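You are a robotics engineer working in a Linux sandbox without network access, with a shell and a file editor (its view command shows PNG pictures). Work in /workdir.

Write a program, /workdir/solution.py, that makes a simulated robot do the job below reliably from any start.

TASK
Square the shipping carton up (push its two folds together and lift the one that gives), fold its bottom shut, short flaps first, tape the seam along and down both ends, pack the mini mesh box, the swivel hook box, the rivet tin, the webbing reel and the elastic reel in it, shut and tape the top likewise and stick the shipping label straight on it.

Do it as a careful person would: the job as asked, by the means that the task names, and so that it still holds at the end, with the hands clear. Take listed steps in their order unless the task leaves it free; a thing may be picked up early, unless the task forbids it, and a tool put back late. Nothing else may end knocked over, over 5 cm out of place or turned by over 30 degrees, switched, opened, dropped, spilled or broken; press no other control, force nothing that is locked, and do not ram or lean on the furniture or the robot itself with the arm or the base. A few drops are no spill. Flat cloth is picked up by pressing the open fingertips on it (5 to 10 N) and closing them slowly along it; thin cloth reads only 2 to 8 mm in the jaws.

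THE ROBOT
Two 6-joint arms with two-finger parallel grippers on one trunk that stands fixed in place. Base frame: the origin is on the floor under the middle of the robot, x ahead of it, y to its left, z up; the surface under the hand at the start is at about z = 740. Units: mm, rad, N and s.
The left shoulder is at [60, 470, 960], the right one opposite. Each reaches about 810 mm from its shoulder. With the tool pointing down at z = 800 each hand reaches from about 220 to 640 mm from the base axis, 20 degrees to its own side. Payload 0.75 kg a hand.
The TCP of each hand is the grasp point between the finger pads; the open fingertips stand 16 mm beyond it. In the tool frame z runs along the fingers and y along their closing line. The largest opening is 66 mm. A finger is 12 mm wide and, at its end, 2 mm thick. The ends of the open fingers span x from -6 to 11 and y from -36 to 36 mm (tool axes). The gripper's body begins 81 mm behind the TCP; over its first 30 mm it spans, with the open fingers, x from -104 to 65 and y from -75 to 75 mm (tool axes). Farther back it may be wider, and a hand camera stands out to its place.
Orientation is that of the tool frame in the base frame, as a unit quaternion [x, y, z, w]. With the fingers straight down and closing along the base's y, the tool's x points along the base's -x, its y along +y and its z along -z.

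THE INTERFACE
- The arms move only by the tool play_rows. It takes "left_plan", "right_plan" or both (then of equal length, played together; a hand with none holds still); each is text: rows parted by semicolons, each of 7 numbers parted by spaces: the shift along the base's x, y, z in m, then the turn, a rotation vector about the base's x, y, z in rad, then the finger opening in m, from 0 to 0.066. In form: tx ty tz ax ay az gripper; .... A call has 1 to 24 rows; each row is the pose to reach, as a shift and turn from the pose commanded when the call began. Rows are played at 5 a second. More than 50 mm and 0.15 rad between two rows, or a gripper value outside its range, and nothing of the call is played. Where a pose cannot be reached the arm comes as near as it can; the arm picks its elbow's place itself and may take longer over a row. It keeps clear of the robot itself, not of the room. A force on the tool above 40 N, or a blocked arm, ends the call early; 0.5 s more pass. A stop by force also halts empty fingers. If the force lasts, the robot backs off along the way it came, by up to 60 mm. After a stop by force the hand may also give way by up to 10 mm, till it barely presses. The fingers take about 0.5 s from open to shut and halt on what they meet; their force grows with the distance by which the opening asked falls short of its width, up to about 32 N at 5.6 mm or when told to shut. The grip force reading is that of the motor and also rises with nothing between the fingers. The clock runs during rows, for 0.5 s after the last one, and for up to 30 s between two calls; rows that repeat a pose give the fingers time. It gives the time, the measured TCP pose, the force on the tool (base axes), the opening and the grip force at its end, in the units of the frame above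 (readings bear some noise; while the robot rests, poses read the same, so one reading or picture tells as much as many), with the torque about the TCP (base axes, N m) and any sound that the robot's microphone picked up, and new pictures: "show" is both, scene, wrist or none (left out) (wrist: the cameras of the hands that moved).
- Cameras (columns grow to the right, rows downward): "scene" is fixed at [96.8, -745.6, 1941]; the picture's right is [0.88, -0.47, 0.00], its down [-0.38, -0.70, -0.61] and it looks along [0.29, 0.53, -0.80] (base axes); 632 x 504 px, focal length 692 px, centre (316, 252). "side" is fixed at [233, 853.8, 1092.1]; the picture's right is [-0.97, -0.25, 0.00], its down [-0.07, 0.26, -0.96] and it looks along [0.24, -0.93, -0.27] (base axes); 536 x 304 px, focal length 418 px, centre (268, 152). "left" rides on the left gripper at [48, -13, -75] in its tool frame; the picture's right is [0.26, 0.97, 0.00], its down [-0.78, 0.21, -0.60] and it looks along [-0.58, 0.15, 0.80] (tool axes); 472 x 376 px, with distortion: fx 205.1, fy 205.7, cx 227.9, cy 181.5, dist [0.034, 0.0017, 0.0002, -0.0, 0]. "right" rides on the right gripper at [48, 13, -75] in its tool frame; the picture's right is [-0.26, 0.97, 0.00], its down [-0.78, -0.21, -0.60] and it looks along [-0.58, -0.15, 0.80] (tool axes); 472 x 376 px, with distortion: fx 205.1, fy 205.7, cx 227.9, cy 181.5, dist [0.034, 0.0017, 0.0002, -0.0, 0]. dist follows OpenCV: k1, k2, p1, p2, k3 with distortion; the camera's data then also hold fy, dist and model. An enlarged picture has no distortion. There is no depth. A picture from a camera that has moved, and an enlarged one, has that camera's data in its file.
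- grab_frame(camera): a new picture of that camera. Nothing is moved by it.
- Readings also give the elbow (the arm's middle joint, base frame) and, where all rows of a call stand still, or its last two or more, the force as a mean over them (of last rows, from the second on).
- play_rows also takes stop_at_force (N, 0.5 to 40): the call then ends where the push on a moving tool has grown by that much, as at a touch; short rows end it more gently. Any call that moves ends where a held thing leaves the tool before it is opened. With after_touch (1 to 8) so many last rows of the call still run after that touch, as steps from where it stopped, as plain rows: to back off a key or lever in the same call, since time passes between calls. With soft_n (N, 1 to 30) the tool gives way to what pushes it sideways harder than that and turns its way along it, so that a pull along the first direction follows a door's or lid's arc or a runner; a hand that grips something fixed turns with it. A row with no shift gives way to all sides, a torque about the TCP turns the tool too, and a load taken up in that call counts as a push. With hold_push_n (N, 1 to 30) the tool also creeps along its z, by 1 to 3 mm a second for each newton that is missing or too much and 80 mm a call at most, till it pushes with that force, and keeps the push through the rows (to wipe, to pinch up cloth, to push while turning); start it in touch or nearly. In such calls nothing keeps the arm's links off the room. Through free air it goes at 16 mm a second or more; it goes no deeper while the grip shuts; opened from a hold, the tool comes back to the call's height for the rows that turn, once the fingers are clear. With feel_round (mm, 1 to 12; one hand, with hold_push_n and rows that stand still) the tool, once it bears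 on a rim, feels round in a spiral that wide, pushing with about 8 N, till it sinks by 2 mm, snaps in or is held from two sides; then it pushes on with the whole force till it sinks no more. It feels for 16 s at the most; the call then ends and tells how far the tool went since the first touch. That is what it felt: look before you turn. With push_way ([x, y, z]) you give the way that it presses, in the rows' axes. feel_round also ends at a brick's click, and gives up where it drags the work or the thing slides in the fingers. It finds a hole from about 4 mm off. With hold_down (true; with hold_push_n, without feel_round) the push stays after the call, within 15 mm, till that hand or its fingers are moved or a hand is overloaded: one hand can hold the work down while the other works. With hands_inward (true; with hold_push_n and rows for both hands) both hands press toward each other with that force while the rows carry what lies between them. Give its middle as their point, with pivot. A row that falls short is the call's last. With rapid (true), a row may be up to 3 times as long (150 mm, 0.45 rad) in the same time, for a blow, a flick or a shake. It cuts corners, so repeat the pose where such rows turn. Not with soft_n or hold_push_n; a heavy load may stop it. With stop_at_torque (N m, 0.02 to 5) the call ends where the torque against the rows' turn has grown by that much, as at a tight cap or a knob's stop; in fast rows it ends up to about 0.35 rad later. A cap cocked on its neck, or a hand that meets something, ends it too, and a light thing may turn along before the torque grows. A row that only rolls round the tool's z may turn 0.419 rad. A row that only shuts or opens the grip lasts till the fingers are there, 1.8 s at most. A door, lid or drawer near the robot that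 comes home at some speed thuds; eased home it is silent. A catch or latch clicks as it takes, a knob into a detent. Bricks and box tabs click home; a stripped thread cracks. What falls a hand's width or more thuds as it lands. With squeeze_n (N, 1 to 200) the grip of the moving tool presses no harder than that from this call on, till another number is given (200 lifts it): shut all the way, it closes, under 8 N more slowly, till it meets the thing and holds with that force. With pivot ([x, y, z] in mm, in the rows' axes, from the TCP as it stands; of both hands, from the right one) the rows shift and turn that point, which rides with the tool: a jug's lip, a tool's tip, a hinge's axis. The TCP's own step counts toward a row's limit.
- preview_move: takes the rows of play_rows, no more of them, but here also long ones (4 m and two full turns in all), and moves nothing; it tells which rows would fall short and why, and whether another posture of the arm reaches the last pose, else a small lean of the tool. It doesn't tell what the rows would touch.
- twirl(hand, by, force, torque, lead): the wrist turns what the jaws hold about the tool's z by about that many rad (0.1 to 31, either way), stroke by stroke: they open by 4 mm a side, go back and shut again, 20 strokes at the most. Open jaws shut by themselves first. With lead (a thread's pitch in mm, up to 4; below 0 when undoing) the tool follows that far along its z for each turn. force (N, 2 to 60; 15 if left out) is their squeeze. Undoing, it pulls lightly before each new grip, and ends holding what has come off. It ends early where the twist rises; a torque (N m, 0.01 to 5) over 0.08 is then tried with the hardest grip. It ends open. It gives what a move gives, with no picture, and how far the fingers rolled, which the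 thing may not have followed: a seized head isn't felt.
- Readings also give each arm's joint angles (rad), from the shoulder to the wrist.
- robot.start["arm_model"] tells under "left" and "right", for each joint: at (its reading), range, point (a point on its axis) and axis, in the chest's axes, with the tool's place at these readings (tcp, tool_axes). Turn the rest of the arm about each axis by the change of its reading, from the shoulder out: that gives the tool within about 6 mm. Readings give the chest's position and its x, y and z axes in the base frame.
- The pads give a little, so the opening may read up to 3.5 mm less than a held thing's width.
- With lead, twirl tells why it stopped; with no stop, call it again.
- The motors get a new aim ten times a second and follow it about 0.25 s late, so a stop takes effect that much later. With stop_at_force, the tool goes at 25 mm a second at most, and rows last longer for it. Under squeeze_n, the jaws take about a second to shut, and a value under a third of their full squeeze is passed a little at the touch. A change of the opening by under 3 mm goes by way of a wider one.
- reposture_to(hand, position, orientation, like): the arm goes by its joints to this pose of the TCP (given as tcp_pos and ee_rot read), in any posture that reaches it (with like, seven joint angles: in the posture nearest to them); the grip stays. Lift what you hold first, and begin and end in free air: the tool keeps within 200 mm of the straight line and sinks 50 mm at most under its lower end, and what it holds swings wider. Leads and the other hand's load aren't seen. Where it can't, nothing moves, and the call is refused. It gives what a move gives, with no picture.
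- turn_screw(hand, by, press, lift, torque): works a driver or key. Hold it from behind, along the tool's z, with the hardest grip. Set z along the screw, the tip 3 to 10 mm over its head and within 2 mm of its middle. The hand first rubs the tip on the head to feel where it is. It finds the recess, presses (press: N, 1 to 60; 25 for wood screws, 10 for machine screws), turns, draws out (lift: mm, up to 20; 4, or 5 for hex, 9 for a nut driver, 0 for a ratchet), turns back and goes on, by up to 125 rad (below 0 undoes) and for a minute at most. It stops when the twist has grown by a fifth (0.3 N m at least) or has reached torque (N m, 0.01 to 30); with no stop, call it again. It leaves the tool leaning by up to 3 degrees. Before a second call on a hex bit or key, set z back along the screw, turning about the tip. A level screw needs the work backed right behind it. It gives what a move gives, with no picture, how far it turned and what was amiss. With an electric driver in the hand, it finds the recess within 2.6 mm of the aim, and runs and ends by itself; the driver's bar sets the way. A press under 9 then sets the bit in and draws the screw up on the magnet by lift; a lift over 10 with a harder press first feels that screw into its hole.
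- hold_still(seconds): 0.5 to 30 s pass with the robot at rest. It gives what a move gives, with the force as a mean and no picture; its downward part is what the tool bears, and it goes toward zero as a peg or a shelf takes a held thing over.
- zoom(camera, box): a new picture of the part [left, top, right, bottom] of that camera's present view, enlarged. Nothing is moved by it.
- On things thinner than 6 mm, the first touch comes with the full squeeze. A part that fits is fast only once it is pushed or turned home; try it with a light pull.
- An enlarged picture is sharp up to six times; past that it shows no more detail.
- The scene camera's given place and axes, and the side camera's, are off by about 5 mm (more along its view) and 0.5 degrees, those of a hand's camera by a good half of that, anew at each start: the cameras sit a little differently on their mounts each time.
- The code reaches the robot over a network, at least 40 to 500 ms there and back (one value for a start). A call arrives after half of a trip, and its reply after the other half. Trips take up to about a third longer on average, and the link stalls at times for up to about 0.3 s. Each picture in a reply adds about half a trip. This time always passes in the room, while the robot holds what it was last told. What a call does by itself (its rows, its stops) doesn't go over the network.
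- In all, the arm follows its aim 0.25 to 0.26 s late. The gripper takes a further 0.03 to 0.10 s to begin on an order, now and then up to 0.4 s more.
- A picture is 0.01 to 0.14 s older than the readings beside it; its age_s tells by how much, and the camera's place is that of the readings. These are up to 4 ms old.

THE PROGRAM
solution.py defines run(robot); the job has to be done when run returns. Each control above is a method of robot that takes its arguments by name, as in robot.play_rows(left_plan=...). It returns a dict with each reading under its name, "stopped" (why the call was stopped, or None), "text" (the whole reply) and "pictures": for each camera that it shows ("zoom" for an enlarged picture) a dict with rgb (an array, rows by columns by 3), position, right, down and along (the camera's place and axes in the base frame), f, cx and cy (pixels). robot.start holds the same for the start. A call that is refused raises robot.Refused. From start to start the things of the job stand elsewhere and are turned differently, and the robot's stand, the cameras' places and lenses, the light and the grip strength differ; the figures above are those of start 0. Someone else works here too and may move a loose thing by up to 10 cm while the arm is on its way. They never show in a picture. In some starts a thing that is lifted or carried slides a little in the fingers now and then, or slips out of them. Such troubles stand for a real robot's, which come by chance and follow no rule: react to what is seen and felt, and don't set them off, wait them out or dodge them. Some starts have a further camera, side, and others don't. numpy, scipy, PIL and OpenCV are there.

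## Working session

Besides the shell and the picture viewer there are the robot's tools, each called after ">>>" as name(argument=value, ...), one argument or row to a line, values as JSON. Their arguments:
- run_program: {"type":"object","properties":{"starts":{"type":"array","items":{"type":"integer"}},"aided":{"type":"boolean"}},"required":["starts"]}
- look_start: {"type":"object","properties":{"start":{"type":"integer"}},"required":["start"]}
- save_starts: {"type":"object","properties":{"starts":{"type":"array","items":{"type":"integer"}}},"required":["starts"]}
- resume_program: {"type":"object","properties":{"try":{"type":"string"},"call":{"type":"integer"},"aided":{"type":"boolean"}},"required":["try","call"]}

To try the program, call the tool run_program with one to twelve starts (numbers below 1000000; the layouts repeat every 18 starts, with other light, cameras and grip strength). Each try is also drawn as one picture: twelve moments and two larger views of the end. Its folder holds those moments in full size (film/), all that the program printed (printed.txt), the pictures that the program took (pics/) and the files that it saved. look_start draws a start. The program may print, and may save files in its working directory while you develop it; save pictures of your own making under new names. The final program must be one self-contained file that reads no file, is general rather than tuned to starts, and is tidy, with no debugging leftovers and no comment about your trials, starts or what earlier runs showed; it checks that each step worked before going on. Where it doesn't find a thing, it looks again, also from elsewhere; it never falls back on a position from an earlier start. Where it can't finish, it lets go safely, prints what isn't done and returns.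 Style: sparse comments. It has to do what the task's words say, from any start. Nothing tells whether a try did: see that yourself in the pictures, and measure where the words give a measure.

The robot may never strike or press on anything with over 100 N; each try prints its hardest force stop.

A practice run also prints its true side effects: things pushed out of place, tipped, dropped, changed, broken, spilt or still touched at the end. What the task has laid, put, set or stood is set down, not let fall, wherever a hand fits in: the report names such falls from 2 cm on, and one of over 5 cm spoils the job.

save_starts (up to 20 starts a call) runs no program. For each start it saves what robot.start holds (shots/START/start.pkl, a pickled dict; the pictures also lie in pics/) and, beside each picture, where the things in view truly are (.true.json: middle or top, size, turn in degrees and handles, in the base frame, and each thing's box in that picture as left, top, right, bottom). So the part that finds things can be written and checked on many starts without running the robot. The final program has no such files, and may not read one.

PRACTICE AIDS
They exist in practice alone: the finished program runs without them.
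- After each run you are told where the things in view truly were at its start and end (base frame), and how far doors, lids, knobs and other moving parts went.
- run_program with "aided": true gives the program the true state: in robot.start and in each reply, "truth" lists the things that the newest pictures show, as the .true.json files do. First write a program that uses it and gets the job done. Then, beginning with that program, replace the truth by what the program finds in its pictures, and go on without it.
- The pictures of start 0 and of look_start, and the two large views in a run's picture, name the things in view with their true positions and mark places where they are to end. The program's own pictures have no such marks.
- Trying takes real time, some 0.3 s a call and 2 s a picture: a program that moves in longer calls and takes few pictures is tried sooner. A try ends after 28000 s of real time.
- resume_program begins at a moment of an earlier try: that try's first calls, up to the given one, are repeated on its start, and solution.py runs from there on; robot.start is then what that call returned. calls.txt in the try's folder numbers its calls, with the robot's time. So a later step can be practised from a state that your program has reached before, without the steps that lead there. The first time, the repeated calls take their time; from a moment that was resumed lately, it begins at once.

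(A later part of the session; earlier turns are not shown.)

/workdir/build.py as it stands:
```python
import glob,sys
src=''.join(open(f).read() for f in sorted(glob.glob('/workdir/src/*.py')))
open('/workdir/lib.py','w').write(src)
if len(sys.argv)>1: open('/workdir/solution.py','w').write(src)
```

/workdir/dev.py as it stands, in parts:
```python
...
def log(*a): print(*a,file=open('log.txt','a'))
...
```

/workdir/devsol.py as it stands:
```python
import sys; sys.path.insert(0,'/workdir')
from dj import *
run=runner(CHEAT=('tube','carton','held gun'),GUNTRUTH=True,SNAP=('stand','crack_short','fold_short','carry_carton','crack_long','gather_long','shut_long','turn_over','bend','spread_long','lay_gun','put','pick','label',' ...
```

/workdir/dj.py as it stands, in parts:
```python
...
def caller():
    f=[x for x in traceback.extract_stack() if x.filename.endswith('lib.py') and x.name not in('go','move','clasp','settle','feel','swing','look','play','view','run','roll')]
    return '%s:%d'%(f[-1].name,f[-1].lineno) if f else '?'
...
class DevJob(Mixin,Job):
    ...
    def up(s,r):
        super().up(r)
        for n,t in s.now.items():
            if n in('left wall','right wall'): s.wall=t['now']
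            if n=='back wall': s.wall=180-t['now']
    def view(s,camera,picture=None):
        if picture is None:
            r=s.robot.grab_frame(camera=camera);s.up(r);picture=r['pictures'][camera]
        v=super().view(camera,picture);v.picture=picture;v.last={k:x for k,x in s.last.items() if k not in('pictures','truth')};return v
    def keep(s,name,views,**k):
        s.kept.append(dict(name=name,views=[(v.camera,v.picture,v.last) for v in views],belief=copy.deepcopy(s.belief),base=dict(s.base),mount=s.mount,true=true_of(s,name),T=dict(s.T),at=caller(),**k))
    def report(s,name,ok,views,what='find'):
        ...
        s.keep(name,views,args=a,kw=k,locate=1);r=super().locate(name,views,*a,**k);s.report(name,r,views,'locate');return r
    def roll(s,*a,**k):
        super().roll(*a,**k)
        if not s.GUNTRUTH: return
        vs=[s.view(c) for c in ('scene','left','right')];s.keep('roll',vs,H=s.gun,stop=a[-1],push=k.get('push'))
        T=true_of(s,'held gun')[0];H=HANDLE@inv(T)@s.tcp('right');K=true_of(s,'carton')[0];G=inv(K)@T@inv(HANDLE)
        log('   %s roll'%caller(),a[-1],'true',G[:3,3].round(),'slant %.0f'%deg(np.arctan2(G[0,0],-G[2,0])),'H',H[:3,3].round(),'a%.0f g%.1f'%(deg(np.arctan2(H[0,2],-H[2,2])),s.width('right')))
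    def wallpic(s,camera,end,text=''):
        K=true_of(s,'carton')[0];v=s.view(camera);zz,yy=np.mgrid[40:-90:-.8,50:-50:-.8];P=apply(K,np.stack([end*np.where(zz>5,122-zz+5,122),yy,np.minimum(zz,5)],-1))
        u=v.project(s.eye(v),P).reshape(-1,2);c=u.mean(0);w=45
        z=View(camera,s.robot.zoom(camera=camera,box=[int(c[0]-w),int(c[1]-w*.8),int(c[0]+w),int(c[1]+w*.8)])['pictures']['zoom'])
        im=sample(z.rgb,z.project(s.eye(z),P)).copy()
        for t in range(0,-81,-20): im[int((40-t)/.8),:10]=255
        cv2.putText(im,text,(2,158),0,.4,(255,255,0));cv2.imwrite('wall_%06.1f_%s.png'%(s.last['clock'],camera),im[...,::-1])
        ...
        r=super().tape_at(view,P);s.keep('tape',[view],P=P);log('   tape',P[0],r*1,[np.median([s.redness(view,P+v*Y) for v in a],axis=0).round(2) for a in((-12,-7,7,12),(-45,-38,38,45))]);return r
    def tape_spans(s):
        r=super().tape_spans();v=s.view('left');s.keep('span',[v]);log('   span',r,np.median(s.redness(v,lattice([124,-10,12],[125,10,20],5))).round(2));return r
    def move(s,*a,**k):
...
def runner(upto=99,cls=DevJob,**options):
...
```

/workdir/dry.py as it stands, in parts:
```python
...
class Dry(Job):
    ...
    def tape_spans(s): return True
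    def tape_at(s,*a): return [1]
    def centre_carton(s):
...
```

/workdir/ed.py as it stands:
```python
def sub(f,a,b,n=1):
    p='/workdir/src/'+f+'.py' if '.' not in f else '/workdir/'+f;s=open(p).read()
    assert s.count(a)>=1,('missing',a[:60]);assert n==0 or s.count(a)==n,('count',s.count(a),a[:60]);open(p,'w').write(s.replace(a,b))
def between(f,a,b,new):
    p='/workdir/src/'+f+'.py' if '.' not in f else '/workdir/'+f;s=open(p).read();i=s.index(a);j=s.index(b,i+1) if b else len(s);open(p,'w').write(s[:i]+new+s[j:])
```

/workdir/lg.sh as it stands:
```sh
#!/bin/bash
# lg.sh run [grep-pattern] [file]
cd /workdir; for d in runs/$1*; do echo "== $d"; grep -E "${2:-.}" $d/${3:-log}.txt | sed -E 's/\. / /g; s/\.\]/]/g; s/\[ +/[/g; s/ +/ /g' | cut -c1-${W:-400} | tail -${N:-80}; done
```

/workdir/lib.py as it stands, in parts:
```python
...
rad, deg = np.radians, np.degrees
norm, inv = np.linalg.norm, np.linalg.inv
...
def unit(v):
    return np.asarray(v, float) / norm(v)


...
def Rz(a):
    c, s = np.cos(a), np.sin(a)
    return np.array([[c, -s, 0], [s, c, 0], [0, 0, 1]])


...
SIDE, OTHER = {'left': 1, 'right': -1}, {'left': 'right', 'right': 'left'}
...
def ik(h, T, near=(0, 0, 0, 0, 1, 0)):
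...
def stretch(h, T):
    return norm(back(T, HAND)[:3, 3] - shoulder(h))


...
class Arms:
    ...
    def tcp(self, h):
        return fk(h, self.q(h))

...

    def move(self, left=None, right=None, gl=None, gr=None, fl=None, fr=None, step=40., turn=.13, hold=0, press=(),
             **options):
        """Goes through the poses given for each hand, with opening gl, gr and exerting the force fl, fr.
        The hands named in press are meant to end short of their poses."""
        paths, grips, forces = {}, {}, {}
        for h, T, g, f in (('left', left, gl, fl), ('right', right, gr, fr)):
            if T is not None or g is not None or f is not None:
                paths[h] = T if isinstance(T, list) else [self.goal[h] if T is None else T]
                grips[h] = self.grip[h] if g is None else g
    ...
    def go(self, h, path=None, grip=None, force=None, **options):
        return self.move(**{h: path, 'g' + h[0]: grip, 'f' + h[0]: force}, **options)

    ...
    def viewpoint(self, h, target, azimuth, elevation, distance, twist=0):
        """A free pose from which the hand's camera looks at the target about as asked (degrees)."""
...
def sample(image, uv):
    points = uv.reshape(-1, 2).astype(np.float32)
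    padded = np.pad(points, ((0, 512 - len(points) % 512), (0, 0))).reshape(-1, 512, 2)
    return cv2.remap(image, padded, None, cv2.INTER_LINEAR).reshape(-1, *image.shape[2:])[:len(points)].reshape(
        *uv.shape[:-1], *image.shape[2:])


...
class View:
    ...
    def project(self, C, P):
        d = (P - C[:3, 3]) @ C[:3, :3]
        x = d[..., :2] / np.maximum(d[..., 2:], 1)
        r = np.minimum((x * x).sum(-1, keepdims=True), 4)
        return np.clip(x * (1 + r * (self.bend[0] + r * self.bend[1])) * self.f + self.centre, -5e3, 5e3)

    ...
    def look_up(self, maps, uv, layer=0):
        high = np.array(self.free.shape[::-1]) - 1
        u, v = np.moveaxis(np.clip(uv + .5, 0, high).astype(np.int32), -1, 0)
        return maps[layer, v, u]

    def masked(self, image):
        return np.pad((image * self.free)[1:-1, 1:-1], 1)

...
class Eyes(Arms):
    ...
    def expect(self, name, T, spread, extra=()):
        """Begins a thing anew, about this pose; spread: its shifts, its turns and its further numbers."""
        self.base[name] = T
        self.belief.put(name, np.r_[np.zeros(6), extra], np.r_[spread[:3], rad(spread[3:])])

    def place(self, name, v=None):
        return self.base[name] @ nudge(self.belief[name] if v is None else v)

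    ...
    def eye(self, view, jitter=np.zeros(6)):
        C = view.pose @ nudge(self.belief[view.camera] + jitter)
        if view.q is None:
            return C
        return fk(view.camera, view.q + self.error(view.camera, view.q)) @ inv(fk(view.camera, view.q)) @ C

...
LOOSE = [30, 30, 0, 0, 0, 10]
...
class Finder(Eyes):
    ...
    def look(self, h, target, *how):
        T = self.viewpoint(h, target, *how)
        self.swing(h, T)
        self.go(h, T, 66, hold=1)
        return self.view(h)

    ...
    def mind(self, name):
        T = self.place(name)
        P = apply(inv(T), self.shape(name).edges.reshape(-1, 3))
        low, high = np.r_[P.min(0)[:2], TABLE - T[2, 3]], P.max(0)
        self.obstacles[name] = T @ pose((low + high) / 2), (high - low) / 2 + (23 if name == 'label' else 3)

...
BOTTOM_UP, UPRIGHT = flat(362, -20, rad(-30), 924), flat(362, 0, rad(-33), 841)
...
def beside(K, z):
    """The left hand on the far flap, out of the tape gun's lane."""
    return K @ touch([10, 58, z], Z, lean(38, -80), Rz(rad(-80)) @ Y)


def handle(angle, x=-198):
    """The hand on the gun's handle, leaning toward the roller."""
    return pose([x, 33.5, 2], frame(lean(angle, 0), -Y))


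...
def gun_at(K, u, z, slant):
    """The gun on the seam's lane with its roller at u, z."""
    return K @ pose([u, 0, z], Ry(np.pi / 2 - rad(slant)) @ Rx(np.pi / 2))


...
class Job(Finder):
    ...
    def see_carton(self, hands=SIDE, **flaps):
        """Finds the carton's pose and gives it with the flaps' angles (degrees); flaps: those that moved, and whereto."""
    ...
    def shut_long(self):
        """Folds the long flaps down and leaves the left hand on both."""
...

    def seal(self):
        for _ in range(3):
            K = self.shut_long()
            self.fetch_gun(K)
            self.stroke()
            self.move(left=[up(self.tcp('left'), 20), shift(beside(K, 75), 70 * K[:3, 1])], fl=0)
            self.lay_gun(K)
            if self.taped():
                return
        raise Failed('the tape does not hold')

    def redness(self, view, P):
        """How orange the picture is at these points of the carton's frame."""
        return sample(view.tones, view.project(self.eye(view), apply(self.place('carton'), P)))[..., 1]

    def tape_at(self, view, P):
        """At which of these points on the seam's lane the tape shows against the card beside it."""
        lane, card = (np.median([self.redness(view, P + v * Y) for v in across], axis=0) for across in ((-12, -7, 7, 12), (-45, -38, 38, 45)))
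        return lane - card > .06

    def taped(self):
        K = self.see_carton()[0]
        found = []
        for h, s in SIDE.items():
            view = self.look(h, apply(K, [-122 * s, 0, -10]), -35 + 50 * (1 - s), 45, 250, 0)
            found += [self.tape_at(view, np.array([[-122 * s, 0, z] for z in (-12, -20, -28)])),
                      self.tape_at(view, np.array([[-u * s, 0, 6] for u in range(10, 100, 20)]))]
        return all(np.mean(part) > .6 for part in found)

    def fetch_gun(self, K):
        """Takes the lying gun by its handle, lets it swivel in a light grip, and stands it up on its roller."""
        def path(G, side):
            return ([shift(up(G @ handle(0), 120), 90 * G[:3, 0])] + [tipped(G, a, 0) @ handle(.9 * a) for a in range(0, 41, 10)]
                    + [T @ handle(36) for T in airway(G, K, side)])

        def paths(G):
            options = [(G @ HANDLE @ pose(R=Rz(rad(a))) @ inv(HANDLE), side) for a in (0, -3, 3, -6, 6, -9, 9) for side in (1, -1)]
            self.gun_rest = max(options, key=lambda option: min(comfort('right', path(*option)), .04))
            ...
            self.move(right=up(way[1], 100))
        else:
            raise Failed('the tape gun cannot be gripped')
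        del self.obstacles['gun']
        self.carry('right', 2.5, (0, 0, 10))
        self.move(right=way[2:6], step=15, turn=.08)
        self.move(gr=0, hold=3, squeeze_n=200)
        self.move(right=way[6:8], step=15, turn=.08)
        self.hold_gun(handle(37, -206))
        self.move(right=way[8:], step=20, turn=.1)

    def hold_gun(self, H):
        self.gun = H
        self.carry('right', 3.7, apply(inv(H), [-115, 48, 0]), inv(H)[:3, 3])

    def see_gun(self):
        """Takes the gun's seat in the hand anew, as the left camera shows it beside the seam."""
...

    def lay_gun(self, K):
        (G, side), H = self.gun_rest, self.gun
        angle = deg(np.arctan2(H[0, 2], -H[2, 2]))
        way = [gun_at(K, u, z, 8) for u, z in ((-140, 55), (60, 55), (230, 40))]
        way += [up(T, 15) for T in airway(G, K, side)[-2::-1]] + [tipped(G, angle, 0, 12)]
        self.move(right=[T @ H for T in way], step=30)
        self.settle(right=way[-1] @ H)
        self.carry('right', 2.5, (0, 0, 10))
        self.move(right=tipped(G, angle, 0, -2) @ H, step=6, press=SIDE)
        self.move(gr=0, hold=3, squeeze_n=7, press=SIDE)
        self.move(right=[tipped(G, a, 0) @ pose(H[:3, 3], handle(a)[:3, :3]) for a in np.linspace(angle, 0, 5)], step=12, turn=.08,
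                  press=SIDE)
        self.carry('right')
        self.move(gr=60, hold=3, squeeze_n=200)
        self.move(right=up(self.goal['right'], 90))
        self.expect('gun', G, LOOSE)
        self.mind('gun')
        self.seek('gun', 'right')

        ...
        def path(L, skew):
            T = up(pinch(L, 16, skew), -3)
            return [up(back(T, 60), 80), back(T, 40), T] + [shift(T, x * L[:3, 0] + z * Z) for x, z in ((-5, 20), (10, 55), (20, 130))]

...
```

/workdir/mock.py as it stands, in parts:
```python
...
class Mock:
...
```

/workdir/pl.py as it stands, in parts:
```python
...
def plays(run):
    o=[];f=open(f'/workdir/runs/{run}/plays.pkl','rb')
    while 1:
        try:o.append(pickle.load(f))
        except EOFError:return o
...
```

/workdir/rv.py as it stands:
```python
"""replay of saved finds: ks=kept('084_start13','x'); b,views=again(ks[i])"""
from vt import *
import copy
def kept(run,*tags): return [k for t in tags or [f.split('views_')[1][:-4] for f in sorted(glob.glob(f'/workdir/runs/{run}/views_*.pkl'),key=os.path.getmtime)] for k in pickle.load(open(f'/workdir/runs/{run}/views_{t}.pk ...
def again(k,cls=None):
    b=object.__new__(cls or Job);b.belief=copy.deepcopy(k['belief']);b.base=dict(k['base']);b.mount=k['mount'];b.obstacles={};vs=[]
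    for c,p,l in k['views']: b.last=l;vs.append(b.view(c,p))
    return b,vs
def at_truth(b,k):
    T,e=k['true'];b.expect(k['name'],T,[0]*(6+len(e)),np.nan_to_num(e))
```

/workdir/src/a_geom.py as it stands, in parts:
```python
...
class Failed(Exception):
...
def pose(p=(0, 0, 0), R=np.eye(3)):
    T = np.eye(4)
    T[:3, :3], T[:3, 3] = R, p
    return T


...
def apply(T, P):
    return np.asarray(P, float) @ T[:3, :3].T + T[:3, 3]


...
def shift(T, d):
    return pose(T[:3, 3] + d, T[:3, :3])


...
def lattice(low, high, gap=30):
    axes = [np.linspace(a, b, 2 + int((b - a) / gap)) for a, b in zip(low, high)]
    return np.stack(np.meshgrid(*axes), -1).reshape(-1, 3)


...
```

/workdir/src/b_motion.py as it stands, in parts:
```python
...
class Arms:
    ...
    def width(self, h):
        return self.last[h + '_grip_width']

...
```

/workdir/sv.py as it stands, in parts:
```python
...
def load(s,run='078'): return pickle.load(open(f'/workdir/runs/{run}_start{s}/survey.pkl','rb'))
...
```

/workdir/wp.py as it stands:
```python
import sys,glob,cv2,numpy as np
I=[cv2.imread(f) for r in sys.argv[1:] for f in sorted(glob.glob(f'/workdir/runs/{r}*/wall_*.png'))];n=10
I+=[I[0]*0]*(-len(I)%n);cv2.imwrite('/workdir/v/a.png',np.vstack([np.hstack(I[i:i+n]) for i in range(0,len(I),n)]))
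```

View /workdir/v/a.png

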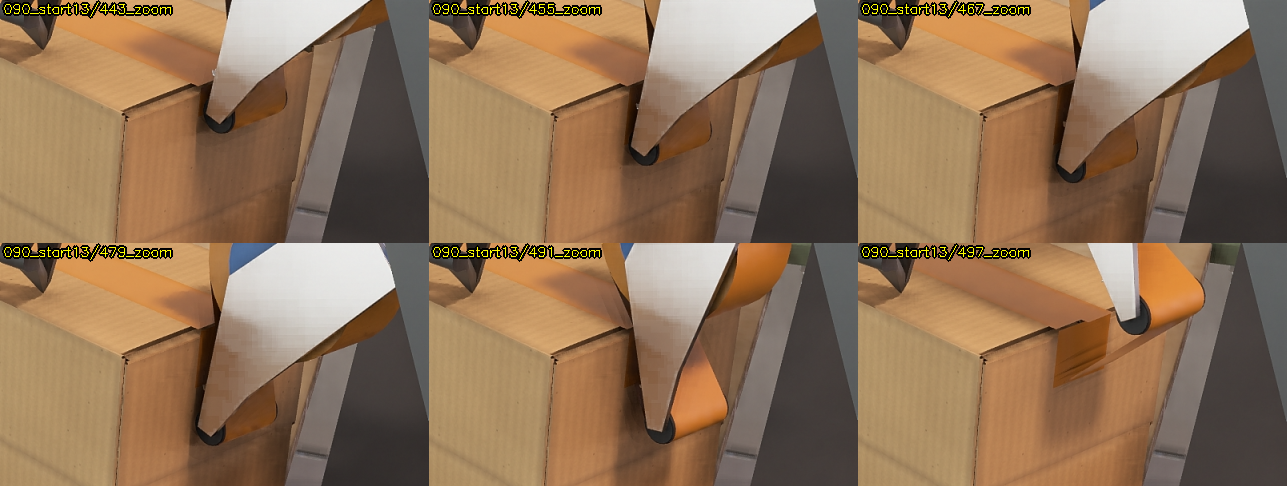

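```bash
cd /workdir && cat > t.py <<'E'
from rv import *
from PIL import Image
rows=[]
for run,tags in (('088_start12','x'),('088_start1','x'),('086_start7',('7','13'))):
    ks=[k for k in kept(run,*tags) if k['name']=='roll' and k['stop'][:2] in ((-165,45),(-139,-52))];row=[]
    for k in ks[:6]:
        b,vs=again(k);v=vs[0];u=v.project(b.eye(v),apply(b.place('carton'),[-140,0,0])).astype(int)
        row.append(cv2.resize(v.rgb[u[1]-40:u[1]+40,u[0]-35:u[0]+35],None,fx=3,fy=3,interpolation=cv2.INTER_CUBIC))
    rows.append(np.hstack(row+[row[0]*0]*(6-len(row))))
Image.fromarray(np.vstack(rows)).save('v/a.png')
E
python3 t.py; grep -h -i "sound\|heard\|micro" runs/090_start13/log.txt runs/088_start12/log.txt | head; python3 - <<'E'
import pickle
f=open('/workdir/runs/088_start12/plays.pkl','rb');n=0
while 1:
    try: p=pickle.load(f)
    except EOFError: break
    if n==0: print(p['last'].keys());print(p['last']['text'][:900])
    n+=1
    for k in p['last']:
        if 'sound' in k: print(p['at'],p['last']['clock'],p['last'][k])
E
```

```text
dict_keys(['stopped', 'text', 'clock', 'left_tcp_pos', 'left_ee_rot', 'left_wrist_force', 'left_moment', 'left_grip_width', 'left_grasp_force', 'left_joint angles', 'left_elbow', 'right_tcp_pos', 'right_ee_rot', 'right_wrist_force', 'right_moment', 'right_grip_width', 'right_grasp_force', 'right_joint angles', 'right_elbow', "right joints allow a turn about the tool's z of", 'chest position', 'chest axes'])
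clock: 3.7
left_tcp_pos: [320.7, 366.3, 1059.5]
left_ee_rot: [0.0, 1.0, 0.003, -0.006]
left_wrist_force: [-1.2, 0.6, -0.3]
left_moment: [0.07, -0.09, 0.01]
left_grip_width: 65.9
left_grasp_force: 0.1
left_joint angles: [0.379, -0.251, 0.0, 1.843, 0.0, 1.564, 0.377]
left_elbow: [41.9, 476.2, 1263.2]
right_tcp_pos: [382.3, -370.6, 1114.3]
right_ee_rot: [-0.1, 0.994, 0.05, -0.002]
right_wrist_force: [6.9, 2.2, 3.7]
right_moment: [-0.1, 0.07, -0.04]
right_grip_width: 65.9
right_grasp_force: 0.1
right_joint angles: [0.241, -0.068, 0.0, 1.473, 0.099, 1.728, 0.054]
right_elbow: [97.7, -459.0, 1261.4]
right joints allow a turn about the tool's z of: [2.967, -2.967]
chest position: [-0.2, 0.0, 959.9]
chest axes: [[1.0, 0.0, 0.0], [0.0, 1.0, 0.0], [0.0, 0.0, 1.0]]
```

View /workdir/v/a.png

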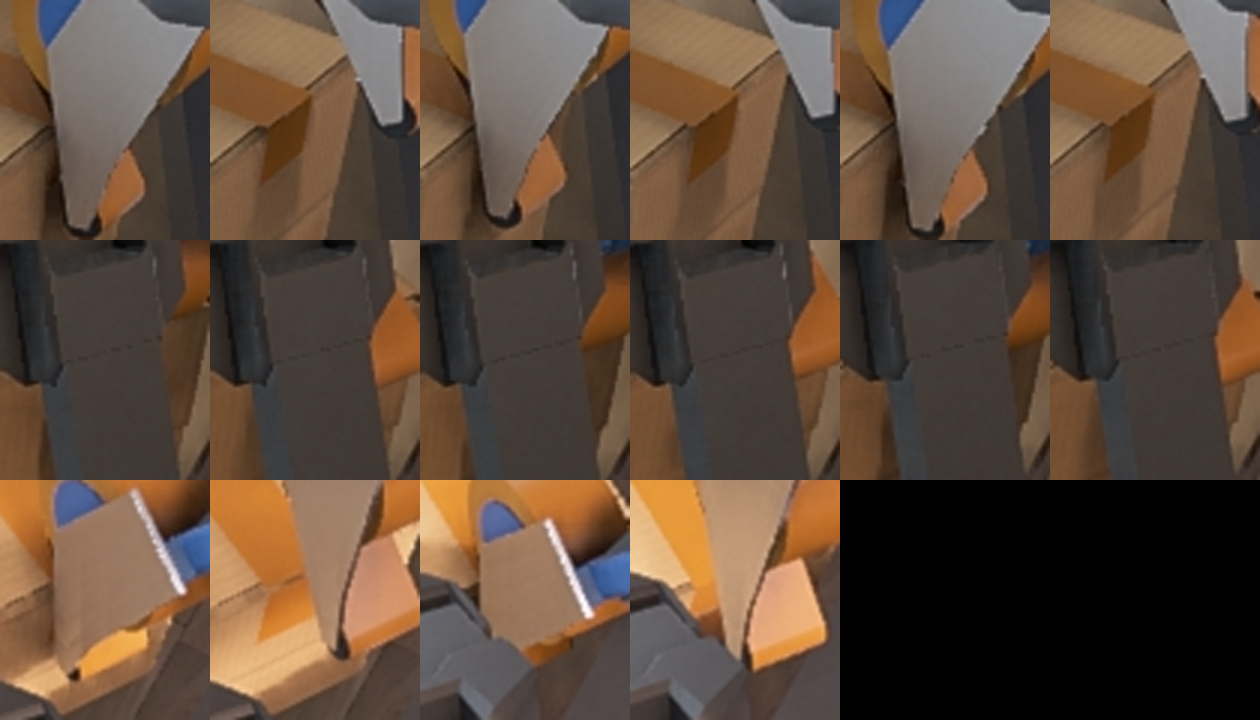

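```bash
cd /workdir && cat > t.py <<'E'
import glob,cv2,numpy as np
P=sorted(glob.glob('runs/090_start13/pics/*zoom*.png'))
I=[np.clip(cv2.resize(cv2.imread(P[i])[60:290,215:315],None,fx=2,fy=2,interpolation=cv2.INTER_CUBIC)*2.2,0,255).astype('u1') for i in (10,12,13,14,15,16,17)]
cv2.imwrite('v/a.png',np.hstack(I))
E
python3 t.py
```

```text
(no output)
```

View /workdir/v/a.png

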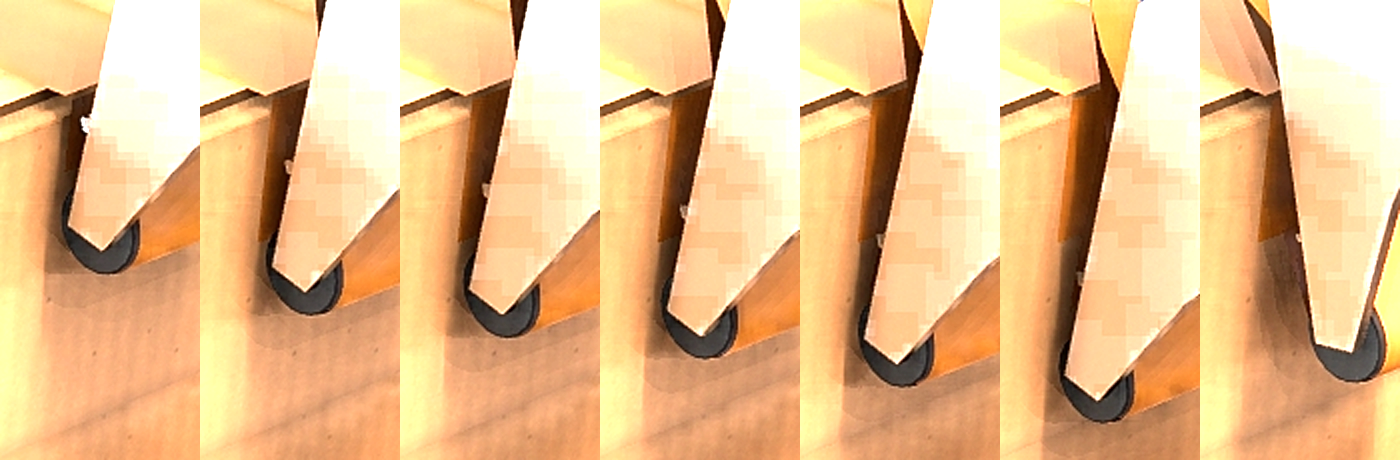

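```bash
cd /workdir; cat > t.py <<'E'
from ed import *
sub('f_carton','def handle(angle, x=-198)','def handle(angle, x=-194)')
sub('g_tape','self.hold_gun(handle(37, -206))','self.hold_gun(handle(37, -203))')
between('g_tape','    def tape_spans','    def lay_gun','''    def rub(self, end, *stops, pry):
        """Takes the roller along an end wall through these stops (height, slant), with the hand turned on by pry (degrees)."""
        K, grip = self.place('carton'), pose(self.gun[:3, 3])
        H = grip @ pose(R=Rz(-end * rad(pry))) @ inv(grip) @ self.gun
        self.go('right', [gun_at(K, 136 * end, *stop) @ H for stop in stops], force=-5 * end * K[:3, 0], step=4, turn=.03, hold=2)

    def bear(self, end, stop):
        """Presses the roller on an end wall till the gun pries the jaws; gives the hand's turn that it takes."""
        loose = self.width('right')
        for pry in (5, 7, 9, 11, 13):
            self.rub(end, stop, pry=pry)
            if self.width('right') > loose + 1.3:
                break
        return pry

    def tape_spans(self):
        """Whether tape stands between the far edge of the carton and the raised roller."""
        return np.median(self.redness(self.view('left'), lattice([124, -10, 12], [125, 10, 20], 5))) > .35

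    def stroke(self):
        """Rolls the tape up the far end, along the seam and down the near end, and cuts it there."""
        for stop in ((210, 5, 0), (190, 15, 0), (240, 20, 5)):
            self.roll(stop, step=20, hold=1)
            if self.see_gun():
                break
        for _ in range(4):
            self.roll((170, -40, -8), step=20)
            self.roll((150, -52, -8), (138, -52, -8))
            self.rub(1, (-2, -8), pry=self.bear(1, (-52, -8)))
            self.roll((141, 25, -8))
            self.roll((139, 46, -8), hold=1)
            if self.tape_spans():
                break
            self.roll((175, 35, -8), step=20)
        else:
            raise Failed('the tape does not take on the end wall')
        self.roll((108, 32, 0), (108, 20, 0))
        self.roll((108, 17, 0), push=-5 * Z, hold=5)
        self.see_gun()
        self.roll((75, 17, 0), (50, 17, 0), push=-5 * Z)
        self.see_gun()
        K = self.place('carton')
        self.move(left=up(self.tcp('left'), 25), fl=0, step=15)
        self.move(left=[shift(up(self.tcp('left'), 10), 55 * K[:3, 1]), beside(K, 35)])
        self.move(left=beside(K, 8), step=10)
        self.move(fl=-10 * Z, hold=6, hold_push_n=8, push_way=[0, 0, -1], hold_down=True)
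        self.roll((0, 17, 5), (-55, 17, 15), push=-5 * Z)
        self.roll((-108, 17, 25), push=-5 * Z)
        self.roll((-111, 17, 25), push=-5 * Z, hold=1)
        self.roll((-106, 38, 28))
        self.roll((-142, 22, 36))
        self.roll((-140, -6, 48))
        self.rub(-1, (-52, 48), pry=self.bear(-1, (-6, 48)))
        self.rub(-1, (-50, 38), (-46, 26), (-36, 26), pry=3)
        self.roll((-160, -36, 26), (-175, -10, 18), (-165, 45, 8), step=15)

''')
sub('dj.py','''    def roll(s,*a,**k):
        super().roll(*a,**k)
''','''    def rub(s,end,*a,pry):
        super().rub(end,*a,pry=pry);s.rolled(a+((136*end,*a[-1],pry),),{})
    def roll(s,*a,**k):
        super().roll(*a,**k);s.rolled(a,k)
    def rolled(s,a,k):
''')
sub('dj.py',"""log('   %s roll'%caller(),a[-1]""","""log('   roll',a[-1]""")
sub('dj.py',"'run','roll')","'run','roll','rub')")
E
python3 t.py && python3 build.py && cat > solution.py <<'E'
import sys; sys.path.insert(0,'/workdir')
from dj import *
class J(DevJob):
    def rub(s,end,*a,pry):
        super().rub(end,*a,pry=pry);s.wallpic('scene' if end>0 else 'side',end,'%s p%d'%(a[-1][0],pry))
    def stroke(s):
        super().stroke();s.wallpic('side',-1,'away');s.wallpic('scene',1,'away');raise Failed('done')
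run=runner(7,J,CHEAT=('tube','carton','held gun'),GUNTRUTH=True)
E
```

```text
(no output)
```

>>> resume_program(
  try="088_start13",
  call=263,
  aided=true,
)

```text
start 13: the program ran to its end; ended at 511 s after 157 calls; force stops 0; side effects: order carton back bottom is still touched; tape gun is still touched; picture: runs/091_start13/film.png
truly, at the start (base frame, mm): shipping carton middle [465.0, 38.0, 742.0], turned -100.0 degrees; mini mesh box middle [406.0, 343.0, 762.0], turned 97.0 degrees; shipping carton inside top [421.0, 46.0, 828.0], turned -100.0 degrees; swivel hook box middle [496.0, 309.0, 757.0], turned 97.0 degrees; rivet tin middle [484.0, 410.0, 756.0], turned 97.0 degrees; webbing reel middle [583.0, 314.0, 759.0], turned 97.0 degrees; elastic reel middle [571.0, 413.0, 765.0], turned 97.0 degrees; shipping label middle [672.0, -316.0, 815.0], turned -122.0 degrees; picking tray middle [496.0, 354.0, 746.0], turned 97.0 degrees; shipping carton back bottom flap middle [342.0, -112.0, 752.0], turned to 0.0 degrees (shut 90.0, open 0.0); shipping carton front bottom flap middle [373.0, 55.0, 742.0], turned to 0.0 degrees (shut 90.0, open 0.0); shipping carton back wall middle [435.0, -129.0, 752.0], turned to 178.0 degrees (shut 90.0, open 0.0); shipping carton left bottom flap middle [383.0, 89.0, 749.0], turned to 0.0 degrees (shut 90.0, open 0.0); shipping carton left wall middle [471.0, 73.0, 749.0], turned to 2.0 degrees (shut 90.0, open 0.0); shipping carton left top flap middle [560.0, 57.0, 749.0], turned to 0.0 degrees (shut 90.0, open 0.0); shipping carton back top flap middle [527.0, -146.0, 752.0], turned to 0.0 degrees (shut 90.0, open 0.0)
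truly, at the end (base frame, mm): shipping carton middle [311.0, -78.0, 876.0], turned -31.0 degrees; mini mesh box middle [386.0, 373.0, 762.0], turned 97.0 degrees; shipping carton inside top [355.0, -3.0, 921.0], turned -31.0 degrees; swivel hook box middle [476.0, 338.0, 757.0], turned 97.0 degrees; rivet tin middle [464.0, 439.0, 756.0], turned 97.0 degrees; webbing reel middle [563.0, 343.0, 759.0], turned 97.0 degrees; elastic reel middle [552.0, 442.0, 765.0], turned 97.0 degrees; shipping label middle [672.0, -316.0, 815.0], turned -122.0 degrees; shipping carton back bottom flap middle [383.0, 31.0, 927.0], turned to 90.3 degrees (shut 90.0, open 0.0); shipping carton back wall middle [405.0, 68.0, 876.0], turned to 92.1 degrees (shut 90.0, open 0.0); blue tape gun middle [244.0, 61.0, 1114.0], turned -32.0 degrees; shipping carton right bottom flap middle [426.0, -44.0, 923.0], turned to 90.0 degrees (shut 90.0, open 0.0); shipping carton front bottom flap middle [333.0, -41.0, 927.0], turned to 90.2 degrees (shut 90.0, open 0.0); shipping carton left bottom flap middle [289.0, 34.0, 923.0], turned to 90.0 degrees (shut 90.0, open 0.0); shipping carton right wall middle [462.0, -67.0, 876.0], turned to 87.9 degrees (shut 90.0, open 0.0); shipping carton left wall middle [253.0, 58.0, 876.0], turned to 87.9 degrees (shut 90.0, open 0.0)
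truly, parts that move: shipping carton back bottom flap turns from 90 (shut) to 0 (open) degrees: 0 at the start, 0 to 90.3 on the way, 90.3 at the end; shipping carton front bottom flap turns from 90 (shut) to 0 (open) degrees: 0 at the start, 0 to 90.3 on the way, 90.2 at the end; shipping carton back wall turns from 90 (shut) to 0 (open) degrees: 178 at the start, 91.3 to 178 on the way, 92.1 at the end; shipping carton left bottom flap turns from 90 (shut) to 0 (open) degrees: 0 at the start, 0 to 90 on the way, 90 at the end; shipping carton left wall turns from 90 (shut) to 0 (open) degrees: 2 at the start, 2 to 88.7 on the way, 87.9 at the end; shipping carton left top flap turns from 90 (shut) to 0 (open) degrees: 0 at the start, 0 to 0 on the way, 0 at the end; shipping carton back top flap turns from 90 (shut) to 0 (open) degrees: 0 at the start, 0 to 0.8 on the way, 0.8 at the end; shipping carton right bottom flap turns from 90 (shut) to 0 (open) degrees: 86.7 at the start, 86.7 to 90 on the way, 90 at the end
```

```bash
cd /workdir; python3 wp.py 091; N=40 W=110 ./lg.sh 091 "roll|span|Fail|STOP"
```

```text
== runs/091_start13
 roll (210, 5, 0) true [214 -6 11] slant -0 H [-197 39 7] a36 g21.8
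!! see_gun:1562 find held gun left 0.92 roller[214 -6 11] err[7 -6 2] rot[1 -0 0] H[-195 33 2] a36 CHEAT
 roll (170, -40, -8) true [172 -4 -43] slant -9 H [-199 39 5] a36 g21.8
 roll (138, -52, -8) true [140 1 -52] slant -8 H [-199 39 4] a36 g21.8
 roll (136, -52, -8, 5) true [135 0 -50] slant -9 H [-199 39 4] a37 g22.5
 roll (136, -52, -8, 7) true [136 -2 -52] slant -8 H [-199 40 4] a37 g22.7
 roll (136, -52, -8, 9) true [135 -6 -51] slant -10 H [-199 40 5] a36 g23.3
 roll (136, -2, -8, 9) true [136 -2 2] slant -10 H [-199 39 4] a36 g23.1
 roll (141, 25, -8) true [147 5 20] slant -7 H [-201 39 5] a37 g21.7
 roll (139, 46, -8) true [153 2 45] slant -6 H [-199 40 5] a36 g21.7
 span True 0.52
 roll (108, 20, 0) true [114 2 20] slant 1 H [-200 39 4] a36 g21.7
 roll (108, 17, 0) true [117 1 16] slant 1 H [-200 39 4] a36 g21.7
 see_gun:1562 find held gun left 0.94 roller[117 1 16] err[3 -4 1] rot[-4 -0 1] H[-198 38 4] a36
 roll (50, 17, 0) true [59 -2 16] slant -0 H [-201 38 3] a36 g21.7
!! see_gun:1562 find held gun left 0.81 roller[59 -2 16] err[6 2 4] rot[3 0 2] H[-196 37 2] a37 CHEAT
 roll (-55, 17, 15) true [-42 1 16] slant 17 H [-200 38 1] a36 g21.7
 roll (-108, 17, 25) true [-100 -2 17] slant 26 H [-198 38 1] a36 g21.7
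 roll (-111, 17, 25) true [-111 -1 16] slant 24 H [-199 38 1] a36 g21.7
 roll (-106, 38, 28) true [-115 -3 28] slant 26 H [-199 38 1] a36 g21.7
 roll (-142, 22, 36) true [-136 -2 25] slant 37 H [-199 38 1] a36 g21.7
 roll (-140, -6, 48) true [-136 -2 -3] slant 48 H [-197 36 0] a37 g21.7
 roll (-136, -6, 48, 5) true [-135 -0 -5] slant 46 H [-199 36 1] a36 g22.9
 roll (-136, -6, 48, 7) true [-136 -1 -6] slant 46 H [-199 36 1] a35 g23.5
 roll (-136, -52, 48, 7) true [-137 -4 -50] slant 46 H [-199 36 1] a35 g23.5
 roll (-136, -36, 26, 3) true [-148 -4 -38] slant 20 H [-202 37 0] a35 g23.6
 roll (-165, 45, 8) true [-172 -1 45] slant 4 H [-204 38 0] a36 g22.0
lib.py", line 1497, in seal / File "solution.py", line 7, in stroke / lib.Failed: done / 
```

View /workdir/v/a.png

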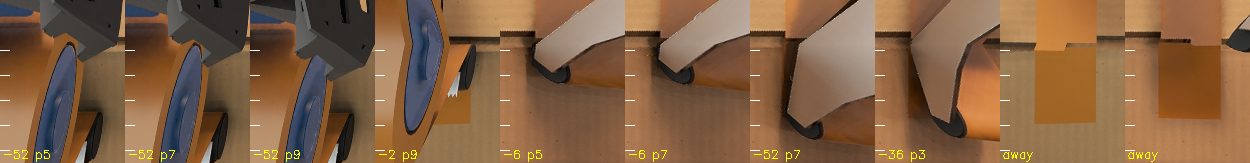

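```bash
cd /workdir; cat > t.py <<'E'
from ed import *
between('g_tape','    def seal','    def fetch_gun','''    def seal(self):
        for _ in range(3):
            K = self.shut_long()
            self.fetch_gun(K)
            self.stroke()
            self.move(left=[up(self.tcp('left'), 20), shift(beside(K, 75), 70 * K[:3, 1])], fl=0)
            self.lay_gun(K)
            near, top, far = self.see_tape()
            if near.all() and far.all() and top.mean() > .9:
                return
        if min(near.mean(), top.mean(), far.mean()) < .3:
            raise Failed('the tape does not hold')
        print('The tape has gaps.')

    def tones(self, view, P):
        """The picture's brightness, red and yellow at these points of the carton's frame; NaN where they are hidden."""
        uv = view.project(self.eye(view), apply(self.place('carton'), P))
        return np.where(view.look_up(view.masked(1)[None], uv)[:, None], sample(view.tones, uv), np.nan)

    def contrast(self, view, P):
        """How much the seam's lane differs at these points from the card on both sides."""
        lane, *sides = (np.median([self.tones(view, P + v * Y) for v in across], axis=0)
                        for across in ((-13, -8, 8, 13), (-44, -39, -34), (34, 39, 44)))
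        return np.nan_to_num(np.fmin(*(norm((lane - side) * [.2, 1, 1], axis=1) for side in sides)))

    def see_tape(self):
        """Where the tape shows down the near end, along the top and down the far end."""
        K = self.see_carton()[0]
        views = [self.view(h) for h in SIDE]
        views += [self.look(h, apply(K, [u, 0, -15]), *how) for h, u, how in (('left', -122, (-40, 45, 250)), ('right', 122, (115, 35, 230)))]
        top = np.max([self.contrast(view, lattice([-108, 0, 6], [108, 0, 6], 20)[::4]) for view in views], axis=0)
        near, far = (self.contrast(view, np.array([[u, 0, z] for z in (-10, -29, -48)])) for view, u in zip(views[2:], (-123, 123)))
        return near > .1, top > .08, far > .1

''')
between('g_tape','    def roll','    def rub','''    def roll(self, *stops, push=0, step=8, **options):
        """Takes the roller through these stops (along the seam, height, slant), bearing down with push (N)."""
        K = self.place('carton')
        self.go('right', [gun_at(K, *stop) @ self.gun for stop in stops], force=-push * Z, step=step, turn=.06, **options)

    def draw(self, u, slant):
        """Rolls on along the top, at the height where the roller bears."""
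        self.roll((u, (self.tcp('right') @ inv(self.gun) - self.place('carton'))[2, 3], slant), push=8, step=6)

''')
sub('g_tape',"""np.median(self.redness(self.view('left'), lattice([124, -10, 12], [125, 10, 20], 5))) > .35""","""np.mean(self.tones(self.view('left'), lattice([124, -10, 12], [125, 10, 20], 5))[:, 1] > .35) > .4""")
sub('g_tape','(138, -52, -8)','(143, -52, -8)')
sub('g_tape','for pry in (5, 7, 9, 11, 13)','for pry in range(4, 15, 2)')
between('g_tape','        self.roll((108, 32, 0)','        K = self.place(\'carton\')\n        self.move(left=up(self.tcp(\'left\'), 25)','''        self.roll((106, 34, 0), (106, 24, 0), hold=1)
        self.see_gun()
        self.roll((106, 24, 0))
        self.roll((106, 16, 0), push=8, hold=1)
        self.draw(80, 0)
        self.draw(50, 0)
        self.see_gun()
''')
between('g_tape','        self.roll((0, 17, 5)','        self.rub(-1, (-52','''        for stop in ((0, 5), (-55, 15), (-90, 25), (-120, 35)):
            self.draw(*stop)
        self.roll((-147, 12, 42))
        self.roll((-144, -6, 48))
''')
between('dj.py','    def tape_at','    def move','''    def see_tape(s):
        s.cs=[];r=super().see_tape();s.keep('tape',[c[0] for c in s.cs[:4]]);f=lambda a:''.join('%d'%min(9,x*30) for x in a)
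        log('   tape near',f(s.cs[4][1]),'far',f(s.cs[5][1]),'top',*[f(c[1]) for c in s.cs[:4]],[bool(x.all()) for x in r]);return r
    def contrast(s,view,P):
        r=super().contrast(view,P);s.cs.append((view,r));return r
    def tape_spans(s):
        r=super().tape_spans();v=s.view('left');s.keep('span',[v]);log('   span',r,np.nanmedian(s.tones(v,lattice([124,-10,12],[125,10,20],5))[:,1]).round(2));return r
''')
sub('dry.py','def tape_at(s,*a): return [1]','def contrast(s,v,P): return np.ones(len(P))')
E
python3 t.py && python3 build.py && python3 - <<'E'
from lib import *
import pickle,mock
print(lattice([-108, 0, 6], [108, 0, 6], 20)[::4][:,0])
st=pickle.load(open('shots/0/start.pkl','rb'));b=Job(mock.Mock(st))
for K in (BOTTOM_UP,UPRIGHT):
    b.expect('carton',K,LOOSE+[8]*6,[0]+[np.pi/2]*4+[np.pi/2*(K is UPRIGHT)]);b.mind('carton')
    for how in ((115,35,230),(125,35,200),(110,25,230),(125,50,200)):
        P=apply(K,[122,0,-15]);T=b.viewpoint('right',P,*how);C=T@b.mount['right'];d=unit(C[:3,3]-P)
        print(how,C[:3,3].round(),'incidence %.0f'%deg(np.arccos(d@K[:3,0])),round(stretch('right',T)),ik('right',T).round(1))
E
```

```text
[-108.   -68.7  -29.5    9.8   49.1   88.4 -108.   -68.7  -29.5    9.8   49.1   88.4]Traceback (most recent call last):
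  File "<stdin>", line 4, in <module>
  File "/workdir/mock.py", line 15, in __init__
    s.start=s.r=dict(start);s._n=0;s.q={h:np.delete(start[h+'_joint angles'],2) for h in SIDE};s.g={h:66 for h in SIDE};s.T={h:fk(h,s.q[h]) for h in SIDE};s.cmd=dict(s.T);s.t=start['clock'];s.start=s.read()
                                                                                                                                                                                                      ~~~~~~^^
  File "/workdir/mock.py", line 17, in read
    r=dict(s.r,clock=round(s.t,1),stopped=None,truth=TRUTH);s._n+=1
                                                     ^^^^^
NameError: name 'TRUTH' is not defined
```

```bash
cd /workdir && python3 - <<'E'
from ed import *
sub('g_tape',"lattice([-108, 0, 6], [108, 0, 6], 20)[::4]","np.array([[u, 0, 6] for u in range(-110, 111, 20)])")
E
python3 build.py; python3 - <<'E'
from lib import *
import pickle,mock
mock.TRUTH=[]
st=pickle.load(open('shots/0/start.pkl','rb'));b=Job(mock.Mock(st))
for K in (BOTTOM_UP,UPRIGHT):
    b.expect('carton',K,LOOSE+[8]*6,[0]+[np.pi/2]*4+[np.pi/2*(K is UPRIGHT)]);b.mind('carton')
    for how in ((115,35,230),(125,35,200),(110,25,230),(125,50,200)):
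        P=apply(K,[122,0,-15]);T=b.viewpoint('right',P,*how);C=T@b.mount['right'];d=unit(C[:3,3]-P)
        print(how,C[:3,3].round(),'incidence %.0f'%deg(np.arccos(d@K[:3,0])),round(stretch('right',T)),ik('right',T).round(1))
E
```

```text
(115, 35, 230) [ 491. -268. 1041.] incidence 60 532 [ 0.4  0.5  1.2  0.6  1.4 -1.5]
(125, 35, 200) [ 509. -239. 1024.] incidence 55 555 [ 0.4  0.6  1.   0.6  1.5 -1.5]
(110, 25, 230) [ 539. -277. 1006.] incidence 46 564 [ 0.3  0.7  0.9  0.8  1.6 -1.7]
(125, 50, 200) [ 506. -229. 1038.] incidence 57 564 [ 0.4  0.6  0.9  0.5  1.6 -1.4]
(115, 35, 230) [ 552. -255.  923.] incidence 40 569 [ 0.3  0.9  0.9  0.8  1.6 -1.8]
(125, 35, 200) [ 507. -225.  941.] incidence 53 536 [ 0.4  0.7  1.2  0.6  1.3 -1.6]
(110, 25, 230) [ 536. -262.  923.] incidence 44 547 [ 0.3  0.8  1.1  0.8  1.5 -1.8]
(125, 50, 200) [ 498. -191.  979.] incidence 61 562 [ 0.6  0.7  1.   0.4  1.4 -1.4]
```

```bash
cd /workdir && python3 - <<'E'
from ed import *
sub('g_tape',"(115, 35, 230)","(110, 25, 230)")
sub('dj.py',"not in('pictures','truth')};return v","""not in('pictures','truth')}
        if caller().startswith(('label:','put:')): s.keep('stub',[v],tcp={h:s.tcp(h) for h in SIDE})
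        return v""")
E
python3 dry.py 2 6 | cut -c1-300; cp devsol.py solution.py
```

```text
  skew 15
  stretch {('r', 'crack_short', 1328): 574, ('r', 'crack_short', 1333): 578, ('r', 'swing', 445): 574, ('r', 'fold_short', 1308): 573, ('r', 'fold_short', 1311): 576, ('r', 'look', 930): 576}
2 t 1195 calls 519 tray [0. 0.]
  skew 5
  stretch {('r', 'crack_short', 1328): 574, ('r', 'crack_short', 1333): 578, ('r', 'swing', 445): 574, ('r', 'fold_short', 1308): 573, ('r', 'fold_short', 1311): 576, ('r', 'look', 930): 576, ('r', 'fetch_gun', 1555): 578, ('r', 'fetch_gun', 1557): 573, ('r', 'lay_gun', 1643): 573}
6 t 1198 calls 522 tray [0. 0.]
```

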